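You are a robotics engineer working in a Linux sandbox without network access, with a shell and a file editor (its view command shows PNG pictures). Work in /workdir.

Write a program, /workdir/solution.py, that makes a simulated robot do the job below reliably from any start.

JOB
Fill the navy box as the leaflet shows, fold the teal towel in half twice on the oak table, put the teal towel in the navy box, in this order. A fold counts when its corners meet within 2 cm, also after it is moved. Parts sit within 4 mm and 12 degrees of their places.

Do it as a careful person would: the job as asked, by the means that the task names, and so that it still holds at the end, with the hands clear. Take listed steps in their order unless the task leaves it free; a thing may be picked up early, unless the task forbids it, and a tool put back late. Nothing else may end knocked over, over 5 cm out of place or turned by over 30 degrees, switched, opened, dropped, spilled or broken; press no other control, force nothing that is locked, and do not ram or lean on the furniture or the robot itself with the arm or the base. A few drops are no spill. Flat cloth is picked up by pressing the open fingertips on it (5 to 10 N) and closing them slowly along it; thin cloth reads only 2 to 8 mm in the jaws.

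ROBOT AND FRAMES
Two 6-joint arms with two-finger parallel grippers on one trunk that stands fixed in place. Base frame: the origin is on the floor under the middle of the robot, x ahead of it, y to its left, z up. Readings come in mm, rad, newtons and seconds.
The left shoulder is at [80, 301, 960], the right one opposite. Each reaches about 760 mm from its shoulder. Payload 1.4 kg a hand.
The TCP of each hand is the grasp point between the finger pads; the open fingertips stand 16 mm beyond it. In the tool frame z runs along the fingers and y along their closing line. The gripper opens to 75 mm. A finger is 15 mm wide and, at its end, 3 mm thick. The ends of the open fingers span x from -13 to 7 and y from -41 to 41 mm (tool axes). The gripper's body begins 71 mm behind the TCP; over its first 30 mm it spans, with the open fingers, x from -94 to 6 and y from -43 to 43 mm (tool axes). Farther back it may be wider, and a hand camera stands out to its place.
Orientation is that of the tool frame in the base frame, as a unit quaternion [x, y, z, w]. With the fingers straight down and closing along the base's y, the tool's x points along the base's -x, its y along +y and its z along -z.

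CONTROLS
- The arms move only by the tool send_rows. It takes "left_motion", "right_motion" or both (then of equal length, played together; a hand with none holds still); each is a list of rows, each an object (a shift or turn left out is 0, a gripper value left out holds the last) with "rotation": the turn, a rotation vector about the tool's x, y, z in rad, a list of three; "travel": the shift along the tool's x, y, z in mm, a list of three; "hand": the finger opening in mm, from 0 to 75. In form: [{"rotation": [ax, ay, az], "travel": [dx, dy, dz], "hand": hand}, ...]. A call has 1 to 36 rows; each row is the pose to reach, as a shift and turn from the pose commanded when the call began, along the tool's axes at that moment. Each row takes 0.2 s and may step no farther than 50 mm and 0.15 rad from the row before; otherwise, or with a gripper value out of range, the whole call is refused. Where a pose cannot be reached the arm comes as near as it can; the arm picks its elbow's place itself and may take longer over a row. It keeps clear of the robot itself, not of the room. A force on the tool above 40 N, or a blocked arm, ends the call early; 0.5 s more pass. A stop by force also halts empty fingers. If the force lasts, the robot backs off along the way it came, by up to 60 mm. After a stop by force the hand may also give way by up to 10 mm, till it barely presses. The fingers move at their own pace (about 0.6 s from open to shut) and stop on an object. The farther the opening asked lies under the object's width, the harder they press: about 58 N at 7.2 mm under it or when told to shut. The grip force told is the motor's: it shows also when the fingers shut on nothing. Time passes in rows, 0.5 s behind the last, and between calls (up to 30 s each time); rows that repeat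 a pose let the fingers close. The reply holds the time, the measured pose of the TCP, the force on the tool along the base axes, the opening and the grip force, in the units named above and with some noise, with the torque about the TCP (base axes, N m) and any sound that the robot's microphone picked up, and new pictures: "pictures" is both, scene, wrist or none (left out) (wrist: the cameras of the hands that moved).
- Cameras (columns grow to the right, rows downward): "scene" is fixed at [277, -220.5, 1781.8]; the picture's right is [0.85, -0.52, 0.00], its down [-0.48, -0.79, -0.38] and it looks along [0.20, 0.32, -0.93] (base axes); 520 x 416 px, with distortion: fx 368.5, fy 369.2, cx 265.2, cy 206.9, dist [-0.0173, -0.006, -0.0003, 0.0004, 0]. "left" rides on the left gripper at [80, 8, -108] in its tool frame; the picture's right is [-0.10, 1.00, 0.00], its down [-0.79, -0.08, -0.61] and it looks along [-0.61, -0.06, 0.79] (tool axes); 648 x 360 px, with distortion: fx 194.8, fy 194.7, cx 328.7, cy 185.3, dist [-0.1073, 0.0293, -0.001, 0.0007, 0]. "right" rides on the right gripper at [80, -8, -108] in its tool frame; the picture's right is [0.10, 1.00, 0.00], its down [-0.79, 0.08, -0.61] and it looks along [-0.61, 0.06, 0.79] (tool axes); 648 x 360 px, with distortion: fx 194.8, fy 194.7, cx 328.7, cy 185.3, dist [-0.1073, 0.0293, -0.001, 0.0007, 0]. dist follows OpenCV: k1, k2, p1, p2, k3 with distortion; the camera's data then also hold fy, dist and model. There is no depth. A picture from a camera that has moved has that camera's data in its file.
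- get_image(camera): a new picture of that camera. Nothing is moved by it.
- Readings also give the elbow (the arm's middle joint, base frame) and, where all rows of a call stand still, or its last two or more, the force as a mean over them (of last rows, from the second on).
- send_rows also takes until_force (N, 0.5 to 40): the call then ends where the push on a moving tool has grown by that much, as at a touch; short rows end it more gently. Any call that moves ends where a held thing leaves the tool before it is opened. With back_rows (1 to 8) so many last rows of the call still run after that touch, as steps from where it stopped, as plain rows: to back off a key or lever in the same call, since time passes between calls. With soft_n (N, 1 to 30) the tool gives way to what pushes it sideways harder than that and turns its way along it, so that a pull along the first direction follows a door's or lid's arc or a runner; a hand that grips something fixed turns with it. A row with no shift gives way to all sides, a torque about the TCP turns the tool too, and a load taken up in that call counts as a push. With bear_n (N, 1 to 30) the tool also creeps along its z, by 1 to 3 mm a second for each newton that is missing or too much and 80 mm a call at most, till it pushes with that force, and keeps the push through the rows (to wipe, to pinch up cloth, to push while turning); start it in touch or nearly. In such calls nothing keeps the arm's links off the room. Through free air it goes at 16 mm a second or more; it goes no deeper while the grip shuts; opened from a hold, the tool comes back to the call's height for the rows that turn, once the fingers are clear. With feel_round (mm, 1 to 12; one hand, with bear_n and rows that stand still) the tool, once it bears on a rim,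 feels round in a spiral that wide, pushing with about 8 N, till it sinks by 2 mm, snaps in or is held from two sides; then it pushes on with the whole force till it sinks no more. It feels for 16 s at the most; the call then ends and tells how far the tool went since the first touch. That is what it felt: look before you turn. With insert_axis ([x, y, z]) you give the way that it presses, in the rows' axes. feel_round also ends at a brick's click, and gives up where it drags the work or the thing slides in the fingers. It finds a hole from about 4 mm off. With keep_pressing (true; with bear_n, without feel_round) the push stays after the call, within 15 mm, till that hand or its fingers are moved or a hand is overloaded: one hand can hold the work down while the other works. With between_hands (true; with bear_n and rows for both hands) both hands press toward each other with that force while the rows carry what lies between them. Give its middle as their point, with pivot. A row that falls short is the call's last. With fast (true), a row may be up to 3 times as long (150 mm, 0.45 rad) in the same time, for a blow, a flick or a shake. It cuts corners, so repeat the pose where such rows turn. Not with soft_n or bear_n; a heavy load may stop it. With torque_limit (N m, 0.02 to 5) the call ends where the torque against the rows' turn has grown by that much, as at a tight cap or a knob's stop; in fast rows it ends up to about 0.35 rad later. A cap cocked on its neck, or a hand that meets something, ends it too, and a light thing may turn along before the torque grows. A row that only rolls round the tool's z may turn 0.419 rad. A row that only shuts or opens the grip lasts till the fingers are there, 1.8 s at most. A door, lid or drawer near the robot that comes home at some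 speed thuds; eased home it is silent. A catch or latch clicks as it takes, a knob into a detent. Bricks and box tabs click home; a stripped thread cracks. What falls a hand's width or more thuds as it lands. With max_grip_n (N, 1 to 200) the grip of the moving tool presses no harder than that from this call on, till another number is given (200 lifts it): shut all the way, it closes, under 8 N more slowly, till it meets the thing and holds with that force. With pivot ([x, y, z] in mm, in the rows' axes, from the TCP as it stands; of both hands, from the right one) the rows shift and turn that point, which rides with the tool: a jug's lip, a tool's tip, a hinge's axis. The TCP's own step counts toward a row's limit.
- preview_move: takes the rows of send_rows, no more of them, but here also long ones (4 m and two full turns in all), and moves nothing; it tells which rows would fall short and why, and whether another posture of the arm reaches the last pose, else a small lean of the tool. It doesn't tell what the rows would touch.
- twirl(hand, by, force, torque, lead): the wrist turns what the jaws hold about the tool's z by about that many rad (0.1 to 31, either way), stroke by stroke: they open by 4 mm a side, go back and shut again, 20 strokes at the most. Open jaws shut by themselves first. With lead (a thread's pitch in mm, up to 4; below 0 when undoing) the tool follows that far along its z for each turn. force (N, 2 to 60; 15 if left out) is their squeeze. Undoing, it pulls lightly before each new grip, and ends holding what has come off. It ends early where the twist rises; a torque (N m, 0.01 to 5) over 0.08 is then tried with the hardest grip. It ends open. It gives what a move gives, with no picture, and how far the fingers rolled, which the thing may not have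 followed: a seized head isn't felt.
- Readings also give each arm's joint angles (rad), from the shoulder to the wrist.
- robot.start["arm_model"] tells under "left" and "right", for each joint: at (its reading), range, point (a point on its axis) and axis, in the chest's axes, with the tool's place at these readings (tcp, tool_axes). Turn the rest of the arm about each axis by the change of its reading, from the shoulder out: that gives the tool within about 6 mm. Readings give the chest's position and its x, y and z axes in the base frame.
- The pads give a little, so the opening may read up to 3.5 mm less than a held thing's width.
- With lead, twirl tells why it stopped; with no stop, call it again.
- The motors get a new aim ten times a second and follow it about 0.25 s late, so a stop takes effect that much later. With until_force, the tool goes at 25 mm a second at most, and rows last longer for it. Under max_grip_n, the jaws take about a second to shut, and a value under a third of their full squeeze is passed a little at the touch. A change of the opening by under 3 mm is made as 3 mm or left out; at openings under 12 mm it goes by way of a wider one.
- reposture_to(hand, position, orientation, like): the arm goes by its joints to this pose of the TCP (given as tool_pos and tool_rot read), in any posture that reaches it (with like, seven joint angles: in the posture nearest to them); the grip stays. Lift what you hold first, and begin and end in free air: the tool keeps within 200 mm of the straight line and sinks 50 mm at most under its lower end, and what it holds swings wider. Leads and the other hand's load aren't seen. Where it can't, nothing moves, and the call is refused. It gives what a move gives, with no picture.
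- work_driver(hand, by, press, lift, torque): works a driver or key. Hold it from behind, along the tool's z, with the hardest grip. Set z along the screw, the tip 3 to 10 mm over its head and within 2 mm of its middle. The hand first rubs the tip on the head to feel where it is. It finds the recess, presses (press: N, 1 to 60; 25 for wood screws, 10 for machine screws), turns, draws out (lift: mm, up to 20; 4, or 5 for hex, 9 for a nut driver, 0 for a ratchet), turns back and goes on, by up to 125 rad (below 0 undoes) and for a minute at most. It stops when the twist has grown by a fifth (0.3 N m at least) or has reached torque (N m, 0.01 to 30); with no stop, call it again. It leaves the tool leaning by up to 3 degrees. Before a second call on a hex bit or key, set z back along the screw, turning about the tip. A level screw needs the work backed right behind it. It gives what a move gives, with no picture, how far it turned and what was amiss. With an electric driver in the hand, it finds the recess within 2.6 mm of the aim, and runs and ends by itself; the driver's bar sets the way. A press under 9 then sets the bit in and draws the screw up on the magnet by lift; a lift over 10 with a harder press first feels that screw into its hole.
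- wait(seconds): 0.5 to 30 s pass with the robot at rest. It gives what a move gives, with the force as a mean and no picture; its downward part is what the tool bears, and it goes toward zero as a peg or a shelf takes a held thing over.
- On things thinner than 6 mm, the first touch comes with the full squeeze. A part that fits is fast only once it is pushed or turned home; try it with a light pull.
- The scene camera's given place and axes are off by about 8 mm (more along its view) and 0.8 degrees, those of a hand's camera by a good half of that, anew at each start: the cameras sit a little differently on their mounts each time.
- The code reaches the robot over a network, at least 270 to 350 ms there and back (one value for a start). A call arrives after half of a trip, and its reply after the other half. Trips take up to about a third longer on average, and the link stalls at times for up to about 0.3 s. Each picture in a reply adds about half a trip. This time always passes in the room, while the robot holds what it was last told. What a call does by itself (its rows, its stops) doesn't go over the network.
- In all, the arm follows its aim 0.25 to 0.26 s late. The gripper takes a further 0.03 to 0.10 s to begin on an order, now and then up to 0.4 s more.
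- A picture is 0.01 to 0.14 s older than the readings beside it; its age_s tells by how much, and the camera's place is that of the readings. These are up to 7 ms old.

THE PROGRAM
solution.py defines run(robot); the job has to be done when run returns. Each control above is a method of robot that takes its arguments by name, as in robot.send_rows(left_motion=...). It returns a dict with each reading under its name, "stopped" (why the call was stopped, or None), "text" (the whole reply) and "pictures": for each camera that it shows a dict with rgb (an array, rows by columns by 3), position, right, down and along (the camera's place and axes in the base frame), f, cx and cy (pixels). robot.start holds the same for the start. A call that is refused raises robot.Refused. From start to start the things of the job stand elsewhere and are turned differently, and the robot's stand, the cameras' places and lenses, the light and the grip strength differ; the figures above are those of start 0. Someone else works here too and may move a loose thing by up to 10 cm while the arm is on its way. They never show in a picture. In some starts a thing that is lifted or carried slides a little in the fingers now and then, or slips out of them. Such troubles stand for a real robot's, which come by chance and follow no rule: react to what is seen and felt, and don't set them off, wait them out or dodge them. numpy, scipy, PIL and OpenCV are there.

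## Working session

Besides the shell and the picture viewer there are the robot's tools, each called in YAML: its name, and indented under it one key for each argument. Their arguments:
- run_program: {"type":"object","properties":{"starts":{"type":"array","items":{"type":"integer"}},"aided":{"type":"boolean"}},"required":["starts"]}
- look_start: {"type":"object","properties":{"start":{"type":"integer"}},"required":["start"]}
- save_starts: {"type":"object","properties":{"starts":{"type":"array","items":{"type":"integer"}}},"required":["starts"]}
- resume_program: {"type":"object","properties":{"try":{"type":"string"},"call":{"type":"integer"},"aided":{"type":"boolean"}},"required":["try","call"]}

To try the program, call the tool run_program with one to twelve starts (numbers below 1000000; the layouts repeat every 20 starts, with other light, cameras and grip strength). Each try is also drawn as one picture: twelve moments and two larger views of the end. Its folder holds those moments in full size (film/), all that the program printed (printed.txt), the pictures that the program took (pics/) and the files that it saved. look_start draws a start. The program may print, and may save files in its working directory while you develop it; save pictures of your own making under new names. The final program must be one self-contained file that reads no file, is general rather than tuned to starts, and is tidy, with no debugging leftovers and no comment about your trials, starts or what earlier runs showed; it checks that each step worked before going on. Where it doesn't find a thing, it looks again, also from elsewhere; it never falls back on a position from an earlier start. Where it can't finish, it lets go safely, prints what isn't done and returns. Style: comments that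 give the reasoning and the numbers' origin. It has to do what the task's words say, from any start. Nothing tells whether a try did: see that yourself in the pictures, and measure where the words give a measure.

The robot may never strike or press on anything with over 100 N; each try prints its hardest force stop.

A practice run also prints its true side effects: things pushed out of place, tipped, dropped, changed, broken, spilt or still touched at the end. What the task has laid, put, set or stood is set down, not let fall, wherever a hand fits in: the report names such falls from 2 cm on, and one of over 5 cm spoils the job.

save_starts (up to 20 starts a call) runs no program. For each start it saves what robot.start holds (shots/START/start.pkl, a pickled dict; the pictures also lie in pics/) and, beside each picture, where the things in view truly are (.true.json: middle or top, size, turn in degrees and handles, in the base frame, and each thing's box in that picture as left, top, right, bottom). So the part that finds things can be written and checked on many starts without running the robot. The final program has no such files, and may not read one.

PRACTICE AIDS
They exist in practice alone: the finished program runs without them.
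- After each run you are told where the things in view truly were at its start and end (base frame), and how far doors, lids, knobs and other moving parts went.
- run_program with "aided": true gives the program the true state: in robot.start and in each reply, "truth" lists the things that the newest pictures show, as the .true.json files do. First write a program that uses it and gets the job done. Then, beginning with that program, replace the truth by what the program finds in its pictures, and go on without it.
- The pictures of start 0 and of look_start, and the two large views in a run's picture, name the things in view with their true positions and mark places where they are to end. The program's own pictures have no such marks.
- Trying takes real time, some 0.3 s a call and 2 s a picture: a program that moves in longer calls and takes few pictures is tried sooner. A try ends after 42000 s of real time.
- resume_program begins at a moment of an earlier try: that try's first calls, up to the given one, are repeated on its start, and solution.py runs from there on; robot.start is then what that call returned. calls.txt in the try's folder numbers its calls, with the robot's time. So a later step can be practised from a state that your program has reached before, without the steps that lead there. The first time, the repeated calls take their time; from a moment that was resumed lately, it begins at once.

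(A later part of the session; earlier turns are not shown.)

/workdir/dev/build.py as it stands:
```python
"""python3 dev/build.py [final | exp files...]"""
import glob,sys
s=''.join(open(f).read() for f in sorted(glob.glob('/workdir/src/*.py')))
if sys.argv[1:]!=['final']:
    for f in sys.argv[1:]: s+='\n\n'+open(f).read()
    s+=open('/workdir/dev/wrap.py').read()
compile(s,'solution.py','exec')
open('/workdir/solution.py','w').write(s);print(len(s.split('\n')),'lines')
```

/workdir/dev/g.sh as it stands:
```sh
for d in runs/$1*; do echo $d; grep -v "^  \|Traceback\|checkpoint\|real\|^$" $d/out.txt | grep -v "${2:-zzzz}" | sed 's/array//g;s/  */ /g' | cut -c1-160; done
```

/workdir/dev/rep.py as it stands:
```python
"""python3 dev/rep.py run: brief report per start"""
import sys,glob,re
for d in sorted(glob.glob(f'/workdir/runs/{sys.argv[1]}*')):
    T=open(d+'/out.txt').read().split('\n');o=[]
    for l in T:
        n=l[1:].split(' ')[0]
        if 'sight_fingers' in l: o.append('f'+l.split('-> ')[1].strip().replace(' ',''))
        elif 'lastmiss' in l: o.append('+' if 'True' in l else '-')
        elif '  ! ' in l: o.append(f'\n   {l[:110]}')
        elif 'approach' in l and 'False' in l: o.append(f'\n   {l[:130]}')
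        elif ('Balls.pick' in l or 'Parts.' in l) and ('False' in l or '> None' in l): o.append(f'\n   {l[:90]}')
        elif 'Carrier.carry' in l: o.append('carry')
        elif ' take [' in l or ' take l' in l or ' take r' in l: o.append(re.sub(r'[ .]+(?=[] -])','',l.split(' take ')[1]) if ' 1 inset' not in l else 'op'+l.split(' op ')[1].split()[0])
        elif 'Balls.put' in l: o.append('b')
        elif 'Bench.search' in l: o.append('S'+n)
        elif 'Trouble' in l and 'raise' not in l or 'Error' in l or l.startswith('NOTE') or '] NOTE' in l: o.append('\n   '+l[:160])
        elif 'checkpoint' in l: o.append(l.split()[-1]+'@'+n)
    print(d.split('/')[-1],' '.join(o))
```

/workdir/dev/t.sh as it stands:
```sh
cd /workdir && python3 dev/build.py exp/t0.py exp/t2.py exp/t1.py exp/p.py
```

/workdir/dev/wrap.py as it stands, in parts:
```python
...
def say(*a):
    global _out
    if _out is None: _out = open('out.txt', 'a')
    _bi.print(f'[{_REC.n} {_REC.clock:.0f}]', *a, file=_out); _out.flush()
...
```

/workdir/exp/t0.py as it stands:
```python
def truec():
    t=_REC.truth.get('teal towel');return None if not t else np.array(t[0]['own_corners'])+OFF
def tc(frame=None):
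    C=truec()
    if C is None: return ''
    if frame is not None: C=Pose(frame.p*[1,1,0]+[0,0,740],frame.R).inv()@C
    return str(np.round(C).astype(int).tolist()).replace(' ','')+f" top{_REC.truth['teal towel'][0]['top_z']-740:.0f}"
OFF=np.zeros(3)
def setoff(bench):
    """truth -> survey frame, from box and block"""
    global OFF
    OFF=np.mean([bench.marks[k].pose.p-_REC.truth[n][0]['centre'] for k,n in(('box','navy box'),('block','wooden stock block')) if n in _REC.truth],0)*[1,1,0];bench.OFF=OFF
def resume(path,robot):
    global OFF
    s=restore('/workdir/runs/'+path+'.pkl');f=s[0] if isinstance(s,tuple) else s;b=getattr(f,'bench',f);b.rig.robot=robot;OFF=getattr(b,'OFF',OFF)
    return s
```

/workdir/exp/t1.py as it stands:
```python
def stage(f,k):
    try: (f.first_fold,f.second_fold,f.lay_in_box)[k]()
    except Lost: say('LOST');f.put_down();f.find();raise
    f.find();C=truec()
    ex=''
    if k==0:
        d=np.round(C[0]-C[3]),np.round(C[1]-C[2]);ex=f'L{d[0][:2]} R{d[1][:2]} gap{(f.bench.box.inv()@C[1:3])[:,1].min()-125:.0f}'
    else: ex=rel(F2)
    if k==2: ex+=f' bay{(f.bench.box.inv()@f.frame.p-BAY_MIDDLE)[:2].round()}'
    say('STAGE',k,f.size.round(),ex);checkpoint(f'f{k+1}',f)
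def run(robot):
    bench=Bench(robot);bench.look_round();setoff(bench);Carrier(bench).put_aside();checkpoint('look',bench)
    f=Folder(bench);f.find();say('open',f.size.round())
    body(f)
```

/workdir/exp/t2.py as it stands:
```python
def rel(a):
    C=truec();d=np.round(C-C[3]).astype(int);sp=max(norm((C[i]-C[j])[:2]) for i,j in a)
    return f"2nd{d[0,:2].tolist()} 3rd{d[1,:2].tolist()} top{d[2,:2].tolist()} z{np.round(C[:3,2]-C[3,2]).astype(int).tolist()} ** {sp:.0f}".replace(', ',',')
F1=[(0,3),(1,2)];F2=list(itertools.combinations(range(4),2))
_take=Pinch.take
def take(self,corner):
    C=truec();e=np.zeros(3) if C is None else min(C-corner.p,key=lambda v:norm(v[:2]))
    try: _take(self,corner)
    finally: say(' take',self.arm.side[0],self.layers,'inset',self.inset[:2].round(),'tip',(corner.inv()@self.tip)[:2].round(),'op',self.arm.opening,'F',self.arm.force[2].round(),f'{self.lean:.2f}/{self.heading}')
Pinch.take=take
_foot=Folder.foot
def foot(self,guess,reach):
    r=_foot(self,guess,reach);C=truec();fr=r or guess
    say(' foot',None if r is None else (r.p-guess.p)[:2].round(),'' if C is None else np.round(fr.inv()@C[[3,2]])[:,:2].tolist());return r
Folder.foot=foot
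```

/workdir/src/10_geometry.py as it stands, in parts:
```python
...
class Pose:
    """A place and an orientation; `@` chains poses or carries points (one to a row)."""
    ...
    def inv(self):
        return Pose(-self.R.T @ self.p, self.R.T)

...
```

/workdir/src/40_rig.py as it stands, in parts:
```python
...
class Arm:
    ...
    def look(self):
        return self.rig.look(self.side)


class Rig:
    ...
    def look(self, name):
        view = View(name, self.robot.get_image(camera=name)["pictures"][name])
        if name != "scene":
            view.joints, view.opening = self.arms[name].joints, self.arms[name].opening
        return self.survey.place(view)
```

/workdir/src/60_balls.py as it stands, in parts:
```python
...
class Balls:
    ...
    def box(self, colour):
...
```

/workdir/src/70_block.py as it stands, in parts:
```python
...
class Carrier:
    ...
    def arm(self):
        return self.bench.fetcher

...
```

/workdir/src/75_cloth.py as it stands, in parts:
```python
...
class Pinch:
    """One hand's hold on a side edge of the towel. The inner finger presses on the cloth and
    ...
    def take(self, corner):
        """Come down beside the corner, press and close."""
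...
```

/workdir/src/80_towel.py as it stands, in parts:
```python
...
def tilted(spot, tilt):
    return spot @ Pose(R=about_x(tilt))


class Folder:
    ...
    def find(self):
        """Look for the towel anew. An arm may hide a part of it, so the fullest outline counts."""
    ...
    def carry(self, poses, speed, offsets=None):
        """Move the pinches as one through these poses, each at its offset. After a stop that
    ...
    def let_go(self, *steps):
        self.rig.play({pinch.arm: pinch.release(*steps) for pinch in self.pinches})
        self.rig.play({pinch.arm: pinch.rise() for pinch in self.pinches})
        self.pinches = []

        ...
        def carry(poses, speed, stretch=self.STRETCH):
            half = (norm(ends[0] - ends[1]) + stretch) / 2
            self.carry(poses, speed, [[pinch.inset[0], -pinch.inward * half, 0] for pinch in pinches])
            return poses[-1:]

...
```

run_program:
  starts: [1,4,17,5,7,15,0,10]
  aided: true

```text
start 1: the program ran to its end; ended at 435 s after 245 calls; force stops 0; side effects: none; picture: runs/047_start1/film.png
truly, at the start (base frame, mm): white gift ball middle [305.0, 432.0, 761.0], turned 110.0 degrees; yellow gift ball middle [629.0, 479.0, 761.0], turned 8.0 degrees; pink gift ball middle [480.0, 465.0, 773.0], turned -180.0 degrees; orange golf tee middle [369.0, 395.0, 781.0], turned -90.0 degrees; orange golf tee middle [404.0, 396.0, 781.0], turned -90.0 degrees; orange golf tee middle [440.0, 396.0, 781.0], turned -90.0 degrees; orange golf tee middle [476.0, 396.0, 781.0], turned -90.0 degrees; silver pitch repairer middle [524.0, 395.0, 782.0], turned -90.0 degrees; red ball marker middle [574.0, 395.0, 766.0], turned -90.0 degrees; teal towel middle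 [525.0, 139.0, 743.0], its own corners [[379.0, 335.0, 743.0], [383.0, -45.0, 743.0], [662.0, -53.0, 743.0], [658.0, 328.0, 745.0]], 100% lying open; oak table top [640.0, 100.0, 740.0], turned -90.0 degrees; navy box top [561.0, -235.0, 746.0], turned -90.0 degrees; navy box middle [500.0, -235.0, 757.0], turned -90.0 degrees; wooden stock block middle [475.0, 432.0, 751.0], turned -90.0 degrees
truly, at the end (base frame, mm): white gift ball middle [427.0, -160.0, 777.0], turned -37.0 degrees; yellow gift ball middle [427.0, -235.0, 777.0], turned -150.0 degrees; pink gift ball middle [427.0, -310.0, 777.0], turned 104.0 degrees; orange golf tee middle [367.0, -131.0, 781.0], turned -125.0 degrees; orange golf tee middle [403.0, 394.0, 781.0], turned -106.0 degrees; orange golf tee middle [435.0, 393.0, 781.0], turned -105.0 degrees; orange golf tee middle [471.0, 397.0, 781.0], turned -116.0 degrees; silver pitch repairer middle [518.0, 395.0, 782.0], turned -90.0 degrees; red ball marker middle [573.0, 396.0, 766.0], turned -91.0 degrees; teal towel middle [523.0, 136.0, 743.0], its own corners [[376.0, 325.0, 743.0], [384.0, -47.0, 743.0], [662.0, -52.0, 743.0], [653.0, 328.0, 745.0]], 100% lying open; oak table top [640.0, 100.0, 740.0], turned -90.0 degrees; navy box top [561.0, -235.0, 746.0], turned -90.0 degrees; wooden stock block middle [472.0, 433.0, 751.0], turned -90.0 degrees; navy box middle [500.0, -235.0, 757.0], turned -90.0 degrees
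Not done: box tee 2 (the tee 2 is not in its place); box tee 3; box tee 4; box pitch repairer; box ball marker; clear the towel; fold the towel twice and lay it in the box

start 4: the program ran to its end; ended at 612 s after 335 calls; force stops 0; side effects: none; picture: runs/047_start4/film.png
truly, at the start (base frame, mm): white gift ball middle [363.0, 558.0, 761.0], turned 81.0 degrees; yellow gift ball middle [232.0, 397.0, 761.0], turned -93.0 degrees; pink gift ball middle [465.0, 548.0, 761.0], turned 68.0 degrees; orange golf tee middle [297.0, 391.0, 781.0], turned -98.0 degrees; orange golf tee middle [332.0, 387.0, 781.0], turned -98.0 degrees; orange golf tee middle [368.0, 383.0, 781.0], turned -98.0 degrees; orange golf tee middle [403.0, 378.0, 781.0], turned -98.0 degrees; silver pitch repairer middle [451.0, 370.0, 782.0], turned -98.0 degrees; red ball marker middle [500.0, 364.0, 766.0], turned -98.0 degrees; teal towel middle [363.0, 115.0, 743.0], its own corners [[207.0, 303.0, 743.0], [231.0, -76.0, 743.0], [510.0, -69.0, 743.0], [485.0, 311.0, 745.0]], 100% lying open; oak table top [540.0, 100.0, 740.0], turned -90.0 degrees; navy box top [461.0, -235.0, 746.0], turned -90.0 degrees; wooden stock block middle [407.0, 414.0, 751.0], turned -98.0 degrees; navy box middle [400.0, -235.0, 757.0], turned -90.0 degrees; leaflet middle [702.0, 101.0, 873.0], turned -86.0 degrees
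truly, at the end (base frame, mm): white gift ball middle [327.0, -160.0, 777.0], turned -70.0 degrees; yellow gift ball middle [327.0, -235.0, 777.0], turned 118.0 degrees; pink gift ball middle [327.0, -310.0, 777.0], turned -100.0 degrees; orange golf tee middle [269.0, -131.0, 781.0], turned -56.0 degrees; orange golf tee middle [267.0, -163.0, 781.0], turned -122.0 degrees; orange golf tee middle [269.0, -193.0, 781.0], turned -122.0 degrees; orange golf tee middle [269.0, -226.0, 781.0], turned -126.0 degrees; silver pitch repairer middle [268.0, -268.0, 782.0], turned -90.0 degrees; red ball marker middle [267.0, -323.0, 766.0], turned -90.0 degrees; teal towel middle [363.0, 115.0, 743.0], its own corners [[207.0, 303.0, 743.0], [231.0, -77.0, 743.0], [510.0, -69.0, 743.0], [485.0, 311.0, 745.0]], 100% lying open; oak table top [540.0, 100.0, 740.0], turned -90.0 degrees; navy box top [461.0, -235.0, 746.0], turned -90.0 degrees; wooden stock block middle [409.0, 415.0, 751.0], turned -97.0 degrees; navy box middle [400.0, -235.0, 757.0], turned -90.0 degrees
Not done: fold the towel twice and lay it in the box (the towel could not be handled)

start 17: the program ran to its end; ended at 831 s after 406 calls; force stops 0; side effects: none; picture: runs/047_start17/film.png
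truly, at the start (base frame, mm): white gift ball middle [365.0, 292.0, 761.0], turned -100.0 degrees; yellow gift ball middle [588.0, 487.0, 761.0], turned 61.0 degrees; pink gift ball middle [456.0, 528.0, 761.0], turned -142.0 degrees; orange golf tee middle [443.0, 314.0, 781.0], turned -85.0 degrees; orange golf tee middle [478.0, 318.0, 781.0], turned -85.0 degrees; orange golf tee middle [513.0, 321.0, 781.0], turned -85.0 degrees; orange golf tee middle [549.0, 324.0, 781.0], turned -85.0 degrees; silver pitch repairer middle [597.0, 327.0, 782.0], turned -85.0 degrees; red ball marker middle [647.0, 332.0, 766.0], turned -85.0 degrees; teal towel middle [576.0, 66.0, 743.0], its own corners [[437.0, 267.0, 743.0], [429.0, -113.0, 743.0], [706.0, -129.0, 743.0], [714.0, 251.0, 745.0]], 100% lying open; oak table top [690.0, 50.0, 740.0], turned -90.0 degrees; navy box top [611.0, -285.0, 746.0], turned -90.0 degrees; navy box middle [550.0, -285.0, 757.0], turned -90.0 degrees; wooden stock block middle [545.0, 360.0, 751.0], turned -85.0 degrees
truly, at the end (base frame, mm): white gift ball middle [477.0, -210.0, 777.0], turned -96.0 degrees; yellow gift ball middle [477.0, -285.0, 777.0], turned 42.0 degrees; pink gift ball middle [477.0, -360.0, 777.0], turned 171.0 degrees; orange golf tee middle [418.0, -181.0, 781.0], turned -136.0 degrees; orange golf tee middle [419.0, -214.0, 781.0], turned -141.0 degrees; orange golf tee middle [419.0, -243.0, 781.0], turned -136.0 degrees; orange golf tee middle [418.0, -275.0, 781.0], turned -141.0 degrees; silver pitch repairer middle [418.0, -316.0, 782.0], turned -90.0 degrees; red ball marker middle [419.0, -372.0, 766.0], turned -89.0 degrees; teal towel middle [604.0, -280.0, 759.0], its own corners [[537.0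, -179.0, 755.0], [528.0, -206.0, 767.0], [525.0, -216.0, 768.0], [538.0, -180.0, 749.0]], 28% lying open; oak table top [690.0, 50.0, 740.0], turned -90.0 degrees; navy box top [611.0, -285.0, 746.0], turned -90.0 degrees; wooden stock block middle [542.0, 361.0, 751.0], turned -85.0 degrees; navy box middle [550.0, -285.0, 757.0], turned -90.0 degrees
Done.

start 5: the program ran to its end; ended at 688 s after 349 calls; force stops 0; side effects: none; picture: runs/047_start5/film.png
truly, at the start (base frame, mm): white gift ball middle [637.0, 289.0, 761.0], turned -104.0 degrees; yellow gift ball middle [678.0, 412.0, 761.0], turned -31.0 degrees; pink gift ball middle [405.0, 460.0, 761.0], turned -106.0 degrees; orange golf tee middle [369.0, 295.0, 781.0], turned -90.0 degrees; orange golf tee middle [404.0, 296.0, 781.0], turned -90.0 degrees; orange golf tee middle [440.0, 296.0, 781.0], turned -90.0 degrees; orange golf tee middle [476.0, 296.0, 781.0], turned -90.0 degrees; silver pitch repairer middle [524.0, 295.0, 782.0], turned -90.0 degrees; red ball marker middle [574.0, 295.0, 766.0], turned -90.0 degrees; teal towel middle [528.0, 9.0, 743.0], its own corners [[384.0, 207.0, 743.0], [385.0, -174.0, 743.0], [663.0, -184.0, 743.0], [662.0, 197.0, 745.0]], 100% lying open; oak table top [640.0, 0.0, 740.0], turned -90.0 degrees; navy box top [561.0, -335.0, 746.0], turned -90.0 degrees; wooden stock block middle [475.0, 332.0, 751.0], turned -90.0 degrees; navy box middle [500.0, -335.0, 757.0], turned -90.0 degrees
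truly, at the end (base frame, mm): white gift ball middle [427.0, -260.0, 777.0], turned 65.0 degrees; yellow gift ball middle [427.0, -335.0, 777.0], turned -177.0 degrees; pink gift ball middle [427.0, -410.0, 777.0], turned 73.0 degrees; orange golf tee middle [369.0, -233.0, 781.0], turned -119.0 degrees; orange golf tee middle [367.0, -263.0, 781.0], turned -127.0 degrees; orange golf tee middle [368.0, -294.0, 781.0], turned -123.0 degrees; orange golf tee middle [368.0, -325.0, 781.0], turned -127.0 degrees; silver pitch repairer middle [366.0, -368.0, 782.0], turned -90.0 degrees; red ball marker middle [367.0, -422.0, 766.0], turned -90.0 degrees; teal towel middle [557.0, -325.0, 758.0], its own corners [[488.0, -228.0, 755.0], [484.0, -249.0, 766.0], [485.0, -256.0, 769.0], [490.0, -228.0, 749.0]], 28% lying open; oak table top [640.0, 0.0, 740.0], turned -90.0 degrees; navy box top [561.0, -335.0, 746.0], turned -90.0 degrees; navy box middle [500.0, -335.0, 757.0], turned -90.0 degrees; wooden stock block middle [475.0, 334.0, 751.0], turned -90.0 degrees
Done.

start 7: the program ran to its end; ended at 583 s after 285 calls; force stops 0; side effects: none; picture: runs/047_start7/film.png
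truly, at the start (base frame, mm): white gift ball middle [679.0, 74.0, 761.0], turned -90.0 degrees; yellow gift ball middle [656.0, -32.0, 761.0], turned 56.0 degrees; pink gift ball middle [439.0, 84.0, 761.0], turned -15.0 degrees; orange golf tee middle [280.0, -72.0, 781.0], turned -88.0 degrees; orange golf tee middle [315.0, -70.0, 781.0], turned -88.0 degrees; orange golf tee middle [351.0, -68.0, 781.0], turned -88.0 degrees; orange golf tee middle [387.0, -67.0, 781.0], turned -88.0 degrees; silver pitch repairer middle [435.0, -65.0, 782.0], turned -88.0 degrees; red ball marker middle [485.0, -63.0, 766.0], turned -88.0 degrees; teal towel middle [435.0, -338.0, 743.0], its own corners [[302.0, -132.0, 743.0], [282.0, -512.0, 743.0], [559.0, -538.0, 743.0], [580.0, -158.0, 745.0]], 100% lying open; oak table top [590.0, -350.0, 740.0], turned -90.0 degrees; navy box top [511.0, -685.0, 746.0], turned -90.0 degrees; wooden stock block middle [384.0, -30.0, 751.0], turned -88.0 degrees
truly, at the end (base frame, mm): white gift ball middle [377.0, -610.0, 777.0], turned 110.0 degrees; yellow gift ball middle [377.0, -685.0, 777.0], turned 62.0 degrees; pink gift ball middle [377.0, -760.0, 777.0], turned -83.0 degrees; orange golf tee middle [318.0, -582.0, 781.0], turned 147.0 degrees; orange golf tee middle [318.0, -613.0, 781.0], turned 178.0 degrees; orange golf tee middle [318.0, -644.0, 781.0], turned 178.0 degrees; orange golf tee middle [318.0, -676.0, 781.0], turned 180.0 degrees; silver pitch repairer middle [318.0, -717.0, 782.0], turned 90.0 degrees; red ball marker middle [317.0, -773.0, 766.0], turned -91.0 degrees; teal towel middle [520.0, -681.0, 759.0], its own corners [[455.0, -579.0, 755.0], [457.0, -595.0, 766.0], [457.0, -603.0, 769.0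], [458.0, -581.0, 749.0]], 28% lying open; oak table top [590.0, -350.0, 740.0], turned -90.0 degrees; navy box top [511.0, -685.0, 746.0], turned -90.0 degrees; navy box middle [450.0, -685.0, 757.0], turned -90.0 degrees
Done.

start 15: the program ran to its end; ended at 730 s after 377 calls; force stops 0; side effects: none; picture: runs/047_start15/film.png
truly, at the start (base frame, mm): white gift ball middle [537.0, 347.0, 761.0], turned 102.0 degrees; yellow gift ball middle [559.0, 453.0, 761.0], turned 8.0 degrees; pink gift ball middle [316.0, 575.0, 761.0], turned -87.0 degrees; orange golf tee middle [269.0, 395.0, 781.0], turned -90.0 degrees; orange golf tee middle [304.0, 396.0, 781.0], turned -90.0 degrees; orange golf tee middle [340.0, 396.0, 781.0], turned -90.0 degrees; orange golf tee middle [376.0, 396.0, 781.0], turned -90.0 degrees; silver pitch repairer middle [424.0, 395.0, 782.0], turned -90.0 degrees; red ball marker middle [474.0, 395.0, 766.0], turned -90.0 degrees; teal towel middle [432.0, 142.0, 743.0], its own corners [[287.0, 339.0, 743.0], [290.0, -42.0, 743.0], [568.0, -50.0, 743.0], [565.0, 331.0, 745.0]], 100% lying open; oak table top [540.0, 100.0, 740.0], turned -90.0 degrees; navy box top [461.0, -235.0, 746.0], turned -90.0 degrees; navy box middle [400.0, -235.0, 757.0], turned -90.0 degrees; wooden stock block middle [375.0, 432.0, 751.0], turned -90.0 degrees; leaflet middle [690.0, 87.0, 873.0], turned -89.0 degrees
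truly, at the end (base frame, mm): yellow gift ball middle [327.0, -235.0, 777.0], turned 106.0 degrees; pink gift ball middle [327.0, -310.0, 777.0], turned 52.0 degrees; orange golf tee middle [267.0, -224.0, 781.0], turned -124.0 degrees; silver pitch repairer middle [268.0, -267.0, 782.0], turned -90.0 degrees; red ball marker middle [268.0, -321.0, 766.0], turned -90.0 degrees; teal towel middle [458.0, -228.0, 759.0], its own corners [[386.0, -130.0, 754.0], [386.0, -152.0, 766.0], [384.0, -163.0, 768.0], [390.0, -130.0, 749.0]], 28% lying open; oak table top [540.0, 100.0, 740.0], turned -90.0 degrees; navy box top [461.0, -235.0, 746.0], turned -90.0 degrees; wooden stock block middle [376.0, 433.0, 751.0], turned -90.0 degrees; navy box middle [400.0, -235.0, 757.0], turned -90.0 degrees
Done.

start 0: the program ran to its end; ended at 765 s after 393 calls; force stops 0; side effects: none; picture: runs/047_start0/film.png
truly, at the start (base frame, mm): white gift ball middle [735.0, 385.0, 761.0], turned 12.0 degrees; yellow gift ball middle [394.0, 487.0, 761.0], turned -163.0 degrees; pink gift ball middle [489.0, 522.0, 761.0], turned -95.0 degrees; orange golf tee middle [384.0, 335.0, 781.0], turned -91.0 degrees; orange golf tee middle [419.0, 336.0, 781.0], turned -91.0 degrees; orange golf tee middle [455.0, 335.0, 781.0], turned -91.0 degrees; orange golf tee middle [491.0, 335.0, 781.0], turned -91.0 degrees; silver pitch repairer middle [539.0, 333.0, 782.0], turned -91.0 degrees; red ball marker middle [589.0, 333.0, 766.0], turned -91.0 degrees; teal towel middle [502.0, 53.0, 743.0], its own corners [[360.0, 252.0, 743.0], [357.0, -129.0, 743.0], [635.0, -141.0, 743.0], [638.0, 240.0, 745.0]], 100% lying open; oak table top [690.0,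 50.0, 740.0], turned -90.0 degrees; navy box top [611.0, -285.0, 746.0], turned -90.0 degrees; wooden stock block middle [491.0, 372.0, 751.0], turned -91.0 degrees; navy box middle [550.0, -285.0, 757.0], turned -90.0 degrees
truly, at the end (base frame, mm): white gift ball middle [477.0, -210.0, 777.0], turned -125.0 degrees; yellow gift ball middle [477.0, -285.0, 777.0], turned 28.0 degrees; pink gift ball middle [477.0, -360.0, 777.0], turned 89.0 degrees; orange golf tee middle [418.0, -181.0, 781.0], turned -119.0 degrees; orange golf tee middle [419.0, -212.0, 781.0], turned -116.0 degrees; orange golf tee middle [418.0, -244.0, 781.0], turned -116.0 degrees; orange golf tee middle [417.0, -275.0, 781.0], turned -118.0 degrees; silver pitch repairer middle [417.0, -318.0, 782.0], turned -90.0 degrees; red ball marker middle [417.0, -371.0, 766.0], turned -90.0 degrees; teal towel middle [610.0, -272.0, 758.0], its own corners [[553.0, -172.0, 755.0], [538.0, -184.0, 765.0], [528.0, -206.0, 761.0], [554.0, -173.0, 749.0]], 28% lying open; oak table top [690.0, 50.0, 740.0], turned -90.0 degrees; navy box top [611.0, -285.0, 746.0], turned -90.0 degrees; wooden stock block middle [491.0, 373.0, 751.0], turned -91.0 degrees; navy box middle [550.0, -285.0, 757.0], turned -90.0 degrees
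Done.

start 10: the program ran to its end; ended at 677 s after 354 calls; force stops 0; side effects: none; picture: runs/047_start10/film.png
truly, at the start (base frame, mm): white gift ball middle [520.0, 450.0, 761.0], turned -154.0 degrees; yellow gift ball middle [711.0, 340.0, 761.0], turned -168.0 degrees; pink gift ball middle [628.0, 258.0, 761.0], turned -13.0 degrees; orange golf tee middle [351.0, 290.0, 781.0], turned -92.0 degrees; orange golf tee middle [386.0, 290.0, 781.0], turned -92.0 degrees; orange golf tee middle [422.0, 289.0, 781.0], turned -92.0 degrees; orange golf tee middle [458.0, 287.0, 781.0], turned -92.0 degrees; silver pitch repairer middle [506.0, 285.0, 782.0], turned -92.0 degrees; red ball marker middle [556.0, 284.0, 766.0], turned -92.0 degrees; teal towel middle [558.0, 37.0, 743.0], its own corners [[421.0, 240.0, 743.0], [409.0, -141.0, 743.0], [686.0, -160.0, 743.0], [698.0, 220.0, 745.0]], 100% lying open; oak table top [640.0, 0.0, 740.0], turned -90.0 degrees; navy box top [561.0, -335.0, 746.0], turned -90.0 degrees; navy box middle [500.0, -335.0, 757.0], turned -90.0 degrees; wooden stock block middle [458.0, 324.0, 751.0], turned -92.0 degrees
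truly, at the end (base frame, mm): white gift ball middle [427.0, -260.0, 777.0], turned -15.0 degrees; yellow gift ball middle [427.0, -335.0, 777.0], turned 64.0 degrees; pink gift ball middle [427.0, -410.0, 777.0], turned -162.0 degrees; orange golf tee middle [368.0, -232.0, 781.0], turned -112.0 degrees; orange golf tee middle [369.0, -264.0, 781.0], turned -119.0 degrees; orange golf tee middle [369.0, -293.0, 781.0], turned -119.0 degrees; orange golf tee middle [368.0, -325.0, 781.0], turned -122.0 degrees; silver pitch repairer middle [368.0, -367.0, 782.0], turned -90.0 degrees; red ball marker middle [367.0, -421.0, 766.0], turned -90.0 degrees; teal towel middle [562.0, -326.0, 758.0], its own corners [[490.0, -229.0, 755.0], [493.0, -247.0, 767.0], [490.0, -256.0, 769.0], [493.0, -229.0, 749.0]], 27% lying open; oak table top [640.0, 0.0, 740.0], turned -90.0 degrees; navy box top [561.0, -335.0, 746.0], turned -90.0 degrees; navy box middle [500.0, -335.0, 757.0], turned -90.0 degrees; wooden stock block middle [456.0, 329.0, 751.0], turned -91.0 degrees
Not done: fold the towel twice and lay it in the box (the towel lies crumpled)
```

```bash
cd /workdir && python3 dev/rep.py 047 | sed 's/ f(\[[^)]*)//g' | cut -c1-230 | awk 'NR<=110'
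```

```text
047_start0 S2 S30 look@30 carry block@55 b b b b b b balls@139 - + + + 
   [192 363] Arm.approach (P[427.9 -74.4 821.1]y-148.6,8) -> False [2.8, 2.8, 3.1] [-0.2 -0.6  0.9] droop[3.5, 0.5, 2.6] 
   [194 365] Parts.take (tee 4) -> None w25.7 + - + + parts@239 carry filled@265 
   [267 494] NOTE towel [286. 386.]  t0@267 op3.9 op4.2 
   [296 556] NOTE towel [149. 383.] L[ 0. 10.] R[-4. 13.] gap122 t1@296 l 2 inset [61 59] tip [70 45] op 6.0 F 4.0 0.50/0.0 
   [304 576] NOTE put_down [6.0] 
   [309 586] NOTE towel [147. 372.] L[ 0. 10.] R[-5. 13.] gap124 t2@309 l 2 inset [59 59] tip [68 45] op 6.2 F 4.0 0.50/0.0 
   [316 604] NOTE put_down [6.2] 
   [321 615] NOTE towel [148. 374.] L[0. 9.] R[-8. 12.] gap119 t3@321 l 2 inset [60 57] tip [70 46] op 5.5 F 3.0 0.55/0.0 
   [329 635] NOTE put_down [5.5] 
   [334 645] NOTE towel [149. 374.] L[0. 9.] R[-5. 10.] gap116 t4@334 l 2 inset [61 59] tip [70 50] op 6.8 F 5.0 0.55/0.0 
   [349 685] NOTE towel [147. 194.] 2nd[0,7] 3rd[-15,-4] top[-15,-18] z[5,18,17] ** 29 t5@349 S350 
   [358 704]   ! stopped in row 12 (right hand): the held thing left the tool; the commanded pose is now the meas r 4 inset [71 54] tip [83 61] op 8.1 F 4.0 0.45/0.0 
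   [368 729] NOTE towel [168. 202.] 2nd[-1,1] 3rd[-16,-11] top[-26,-33] z[6,16,12] ** 42 bay[ 0. 14.] t6@368 carry
047_start1 S2 S31 look@31 b 
   [63 127]   ! stopped in row 3 (left hand): the held thing left the tool; the commanded pose is now the measure carry carry block@92 b b b b b balls@164 + 
   [186 348] Arm.approach (P[369.    2.3 820.7]y-134.3,8) -> False [1.1, -0.5, 4.9] [-0.4  0.2  4. ] droop[1.7, 0.5, -4.0] 
   [188 351] Parts.take (tee 2) -> None w25.8 
   [194 358] Arm.approach (P[369.6   2.4 820.4]y-134.4,8) -> False [1.2, 0.1, 5.5] [-0.3  0.6  3.4] droop[1.6, 0.9, -2.7] 
   [196 361] Parts.take (tee 2) -> None w25.8 
   [202 369] Arm.approach (P[371.2   3.  820.5]y-134.4,8) -> False [1.8, 0.1, 6.4] [0.5 1.  3. ] droop[1.7, 0.2, -4.0] 
   [204 372] Parts.take (tee 2) -> None w25.8 
   [209 378] Arm.approach (P[372.8   5.1 820.7]y-134.5,8) -> False [-1.8, -0.8, 3.9] [1.  1.5 4.1] droop[0.0, 0.0, 0.0] 
   [211 380] Parts.take (tee 2) -> None w25.8 
   [216 386] Arm.approach (P[374.    4.5 820.5]y-134.4,8) -> False [-2.3, 0.4, 4.8] [-1.   1.8  4.7] droop[0.0, 0.0, 0.0] 
   [218 389] Parts.take (tee 2) -> None w25.8 
   [218 389] NOTE box tee 2 the tee 2 is not in its place carry
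047_start10 S2 S30 look@30 carry block@55 b b b b b b balls@139 + - + - + + - + + parts@236 carry filled@264 
   [266 497] NOTE towel [288. 386.]  t0@266 op3.8 op4.3 
   [296 562] NOTE towel [146. 389.] L[-2.  7.] R[-7. 12.] gap168 t1@296 l 2 inset [60 57] tip [67 48] op 8.1 F 4.0 0.35/0.0 
   [310 594] NOTE towel [142. 192.] 2nd[-2,7] 3rd[3,0] top[5,-8] z[4,19,22] ** 17 t2@310 S311 r 4 inset [72 53] tip [83 64] op 8.4 F 6.0 0.25/0.0 
   [328 638] NOTE towel [156. 229.] 2nd[-3,0] 3rd[0,-18] top[-3,-27] z[6,18,20] ** 27 t3@328 
   [328 638] NOTE fold the towel twice and lay it in the box the towel lies crumpled carry
047_start15 S4 S33 look@33 carry block@58 b b b b b b balls@143 + - + - + - + - + - + parts@244 carry filled@272 
   [274 524] NOTE towel [282. 378.]  t0@274 op3.8 op3.8 
   [304 589] NOTE towel [148. 378.] L[-2.  6.] R[-2. 10.] gap73 t1@304 l 2 inset [60 58] tip [66 49] op 9.0 F 4.0 0.20/0.0 
   [319 624] NOTE towel [143. 192.] 2nd[-2,6] 3rd[-5,-12] top[-3,-18] z[4,17,20] ** 24 t2@319 S322 r 4 inset [69 52] tip [81 65] op 8.6 F 6.0 0.20/0.0 
   [352 693] NOTE towel [152. 208.] 2nd[-4,0] 3rd[-4,-22] top[-6,-33] z[5,17,19] ** 34 bay[-0. 15.] t3@352 carry
047_start17 S2 S30 look@30 carry block@56 b b b b b b balls@139 - + + - + - + + + parts@234 carry filled@260 
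   [262 502] NOTE towel [286. 386.]  t0@262 op4.0 op4.0 
   [294 570] NOTE towel [150. 383.] L[0. 8.] R[-5. 11.] gap118 t1@294 l 2 inset [62 58] tip [71 44] op 5.8 F 4.0 0.50/0.0 
   [302 590] NOTE put_down [5.8] 
   [307 601] NOTE towel [147. 372.] L[0. 7.] R[-5. 11.] gap119 t2@307 l 2 inset [60 58] tip [70 46] op 6.0 F 4.0 0.45/0.0 
   [314 619] NOTE put_down [6.0] 
   [319 630] NOTE towel [147. 367.] L[0. 7.] R[-8. 10.] gap117 t3@319 
   [326 648]   ! stopped in row 15 (left hand): the held thing left the tool; the commanded pose is now the measu l 2 inset [59 59] tip [67 47] op 6.5 F 3.0 0.50/0.0 
   [327 654] NOTE put_down [6.5] 
   [332 665] NOTE towel [147. 367.] L[1. 7.] R[-8. 10.] gap119 t4@332 
   [340 684]   ! stopped in row 15 (left hand): the held thing left the tool; the commanded pose is now the measu l 2 inset [58 57] tip [67 46] op 5.8 F 5.0 0.45/0.0 
   [341 685] NOTE put_down [5.8] 
   [346 696] NOTE towel [147. 367.] L[1. 7.] R[-8. 10.] gap116 t5@346 l 2 inset [61 57] tip [69 42] op 9.0 F 4.0 0.50/0.0 
   [362 742] NOTE towel [147. 187.] 2nd[0,7] 3rd[-13,-16] top[-12,-19] z[5,16,21] ** 29 t6@362 S363 r 4 inset [68 53] tip [81 59] op 9.2 F 4.0 0.40/0.0 
   [380 791] NOTE towel [156. 209.] 2nd[-1,1] 3rd[-10,-26] top[-13,-36] z[6,18,19] ** 39 bay[-4.  4.] t7@380 carry
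047_start4 S2 S30 look@30 carry block@55 b b 
   [84 168]   ! None ["left hand out of reach, approached as far as the arm can: row 14 (row 14: the arm would me 
   [86 169]   ! None ["left hand out of reach, approached as far as the arm can: row 1 (row 1: the arm would meet 
   [88 171]   ! None ["left hand out of reach, approached as far as the arm can: row 1 (row 1: the arm would meet 
   [88 171] Arm.approach (P[237.2 400.4 770.8]y-59.2,8,3.00) -> False [0.8, 5.2, 51.1] [-0.2 -0.3  0.2] droop[0.0, 0.0, 0.0] 
   [89 172]   ! None ["left hand out of reach, approached as far as the arm can: row 1 (row 1: the arm would meet 
   [89 172] Balls.pick (left,yellow) -> False  
   [93 177]   ! None ["left hand out of reach, approached as far as the arm can: row 1 (row 1: the arm would meet 
   [95 179]   ! None ["left hand out of reach, approached as far as the arm can: row 1 (row 1: the arm would meet 
   [95 179] Arm.approach (P[237.4 401.1 770.2]y-60.0,8,3.00) -> False [-2.2, -2.5, 46.8] [-0.7  0.   1.3] droop[0.0, 0.0, 0.0] 
   [96 180] Balls.pick (left,yellow) -> False  b b b b balls@152 - + - + + - + - + - + parts@248 carry filled@275 
   [277 509] NOTE towel [295. 382.]  t0@277 
   [281 517] NOTE towel [295. 382.]  t1@281 
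   [285 525] NOTE towel [295. 382.]  t2@285 
   [289 533] NOTE towel [295. 381.]  t3@289 
   [293 541] NOTE towel [295. 382.]  t4@293 
   [297 549] NOTE towel [295. 382.]  t5@297 
   [301 556] NOTE towel [295. 382.]  t6@301 
   [305 564] NOTE towel [295. 381.]  t7@305 
   [309 572] NOTE towel [295. 381.]  t8@309 
   [311 576] NOTE fold the towel twice and lay it in the box the towel could not be handled carry
047_start5 S2 S30 look@30 carry block@54 b b b b b b balls@137 + + + + - + + parts@226 carry filled@253 
   [255 494] NOTE towel [285. 386.]  t0@255 op4.2 op4.6 
   [286 561] NOTE towel [146. 384.] L[2. 8.] R[-3. 10.] gap171 t1@286 l 2 inset [61 56] tip [69 47] op 8.0 F 4.0 0.30/0.0 
   [306 605] NOTE towel [143. 194.] 2nd[2,9] 3rd[-3,-4] top[2,-12] z[3,18,21] ** 21 t2@306 S308 r 4 inset [67 51] tip [80 65] op 8.4 F 5.0 0.25/0.0 
   [324 650] NOTE towel [156. 206.] 2nd[-2,0] 3rd[-6,-21] top[-5,-28] z[6,17,20] ** 28 bay[-2. 17.] t3@324 carry
047_start7 S2 f() f() S34 look@34 block@34 b b b b balls@88 + + + + + + parts@172 carry filled@196 
   [198 407] NOTE towel [283. 387.]  t0@198 op4.1 op4.1 
   [228 473] NOTE towel [146. 384.] L[-1.  9.] R[-8. 12.] gap67 t1@228 r 2 inset [59 58] tip [69 49] op 7.0 F 6.0 0.20/0.0 
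   [242 505] NOTE towel [137. 187.] 2nd[0,10] 3rd[-2,-4] top[5,-12] z[4,19,21] ** 23 t2@242 S243 r 4 inset [70 52] tip [78 54] op 8.7 F 10.0 0.20/0.0 
   [259 542] NOTE towel [158. 203.] 2nd[-3,2] 3rd[-1,-14] top[-1,-22] z[6,17,20] ** 24 bay[13.  7.] t3@259 carry
```

```bash
cd /workdir
cat > exp/p.py <<'E'
def run(robot):
    f=resume('047_start10/ck_t2',robot);b=f.bench;rig=f.rig
    def st(t): rig.look('scene');say('==',t,(b.box.inv()@truec()[3]).round(),rel(F2),p.arm.opening)
    p=Pinch(b.filler,1,4);s=f.take(p,(DEPTH,));st('take')
    bay=f.bay(p,b.box)
    way=lambda fr,*P:[tilted(fr@Pose([0,y,z]),t) for y,z,t in P]
    last=way(s,(0,0,p.steepest),(0,25,.4));f.carry(last,10);st('lift')
    for P in PATH:
        last=last[-1:]+way(bay,P);f.carry(last,12);st(P)
    f.let_go((56,0,0));st('end');f.find()
DEPTH=70;PATH=[(225,50,.4),(170,70,.4),(120,70,.4),(70,70,.4),(40,58,.35),(10,45,.3),(-4,22,.2)]
E
sh dev/t.sh
```

```text
2388 lines
```

resume_program:
  try: "047_start10"
  call: 310
  aided: true

```text
start 10: the program ran to its end; ended at 668 s after 42 calls; force stops 0; side effects: none; picture: runs/048_start10/film.png
truly, at the start (base frame, mm): white gift ball middle [520.0, 450.0, 761.0], turned -154.0 degrees; yellow gift ball middle [711.0, 340.0, 761.0], turned -168.0 degrees; pink gift ball middle [628.0, 258.0, 761.0], turned -13.0 degrees; orange golf tee middle [351.0, 290.0, 781.0], turned -92.0 degrees; orange golf tee middle [386.0, 290.0, 781.0], turned -92.0 degrees; orange golf tee middle [422.0, 289.0, 781.0], turned -92.0 degrees; orange golf tee middle [458.0, 287.0, 781.0], turned -92.0 degrees; silver pitch repairer middle [506.0, 285.0, 782.0], turned -92.0 degrees; red ball marker middle [556.0, 284.0, 766.0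], turned -92.0 degrees; teal towel middle [558.0, 37.0, 743.0], its own corners [[421.0, 240.0, 743.0], [409.0, -141.0, 743.0], [686.0, -160.0, 743.0], [698.0, 220.0, 745.0]], 100% lying open; oak table top [640.0, 0.0, 740.0], turned -90.0 degrees; navy box top [561.0, -335.0, 746.0], turned -90.0 degrees; navy box middle [500.0, -335.0, 757.0], turned -90.0 degrees; wooden stock block middle [458.0, 324.0, 751.0], turned -92.0 degrees
truly, at the end (base frame, mm): white gift ball middle [427.0, -260.0, 777.0], turned -15.0 degrees; yellow gift ball middle [427.0, -335.0, 777.0], turned 64.0 degrees; pink gift ball middle [427.0, -410.0, 777.0], turned -162.0 degrees; orange golf tee middle [368.0, -232.0, 781.0], turned -112.0 degrees; orange golf tee middle [369.0, -264.0, 781.0], turned -119.0 degrees; orange golf tee middle [369.0, -293.0, 781.0], turned -119.0 degrees; orange golf tee middle [368.0, -325.0, 781.0], turned -122.0 degrees; silver pitch repairer middle [368.0, -367.0, 782.0], turned -90.0 degrees; red ball marker middle [367.0, -421.0, 766.0], turned -90.0 degrees; teal towel middle [561.0, -330.0, 759.0], its own corners [[487.0, -238.0, 754.0], [491.0, -248.0, 768.0], [489.0, -259.0, 769.0], [490.0, -237.0, 749.0]], 26% lying open; oak table top [640.0, 0.0, 740.0], turned -90.0 degrees; navy box top [561.0, -335.0, 746.0], turned -90.0 degrees; navy box middle [500.0, -335.0, 757.0], turned -90.0 degrees; wooden stock block middle [457.0, 466.0, 751.0], turned -92.0 degrees
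```

```bash
cd /workdir && sh dev/g.sh 048
```

```text
runs/048_start10
[318 614] take r 4 inset [76. 58.] tip [85. 65.] op 13.9 F 5.0 0.25/0.0
[319 614] == take [-160. 674. 3.] 2nd[-2,7] 3rd[3,-1] top[4,-12] z[4,20,20] ** 20 13.9
[321 616] == lift [-160. 675. 3.] 2nd[-1,7] 3rd[3,-2] top[4,-13] z[4,20,20] ** 21 13.6
[323 624] == (225, 50, 0.4) [-21. 299. 3.] 2nd[-3,8] 3rd[3,0] top[5,-11] z[4,20,20] ** 21 13.6
[325 627] == (170, 70, 0.4) [-10. 240. 3.] 2nd[-2,7] 3rd[3,-1] top[4,-12] z[4,19,20] ** 20 13.6
[327 629] == (120, 70, 0.4) [ -5. 202. 3.] 2nd[-2,7] 3rd[2,0] top[3,-11] z[5,14,18] ** 19 13.6
[329 632] == (70, 70, 0.4) [ -6. 159. 3.] 2nd[-4,-1] 3rd[2,3] top[-1,-11] z[11,41,48] ** 14 13.6
[331 634] == (40, 58, 0.35) [-12. 120. 18.] 2nd[-3,-1] 3rd[2,-9] top[1,-20] z[6,13,13] ** 20 13.6
[333 636] == (10, 45, 0.3) [-10. 109. 9.] 2nd[-3,-2] 3rd[1,-12] top[0,-23] z[5,19,20] ** 23 13.6
[335 638] == (-4, 22, 0.2) [ -9. 100. 9.] 2nd[-3,-1] 3rd[1,-11] top[-1,-23] z[5,19,20] ** 23 13.6
[338 643] == end [ -9. 100. 9.] 2nd[-3,-1] 3rd[1,-11] top[-1,-22] z[5,19,20] ** 22 56.3
```

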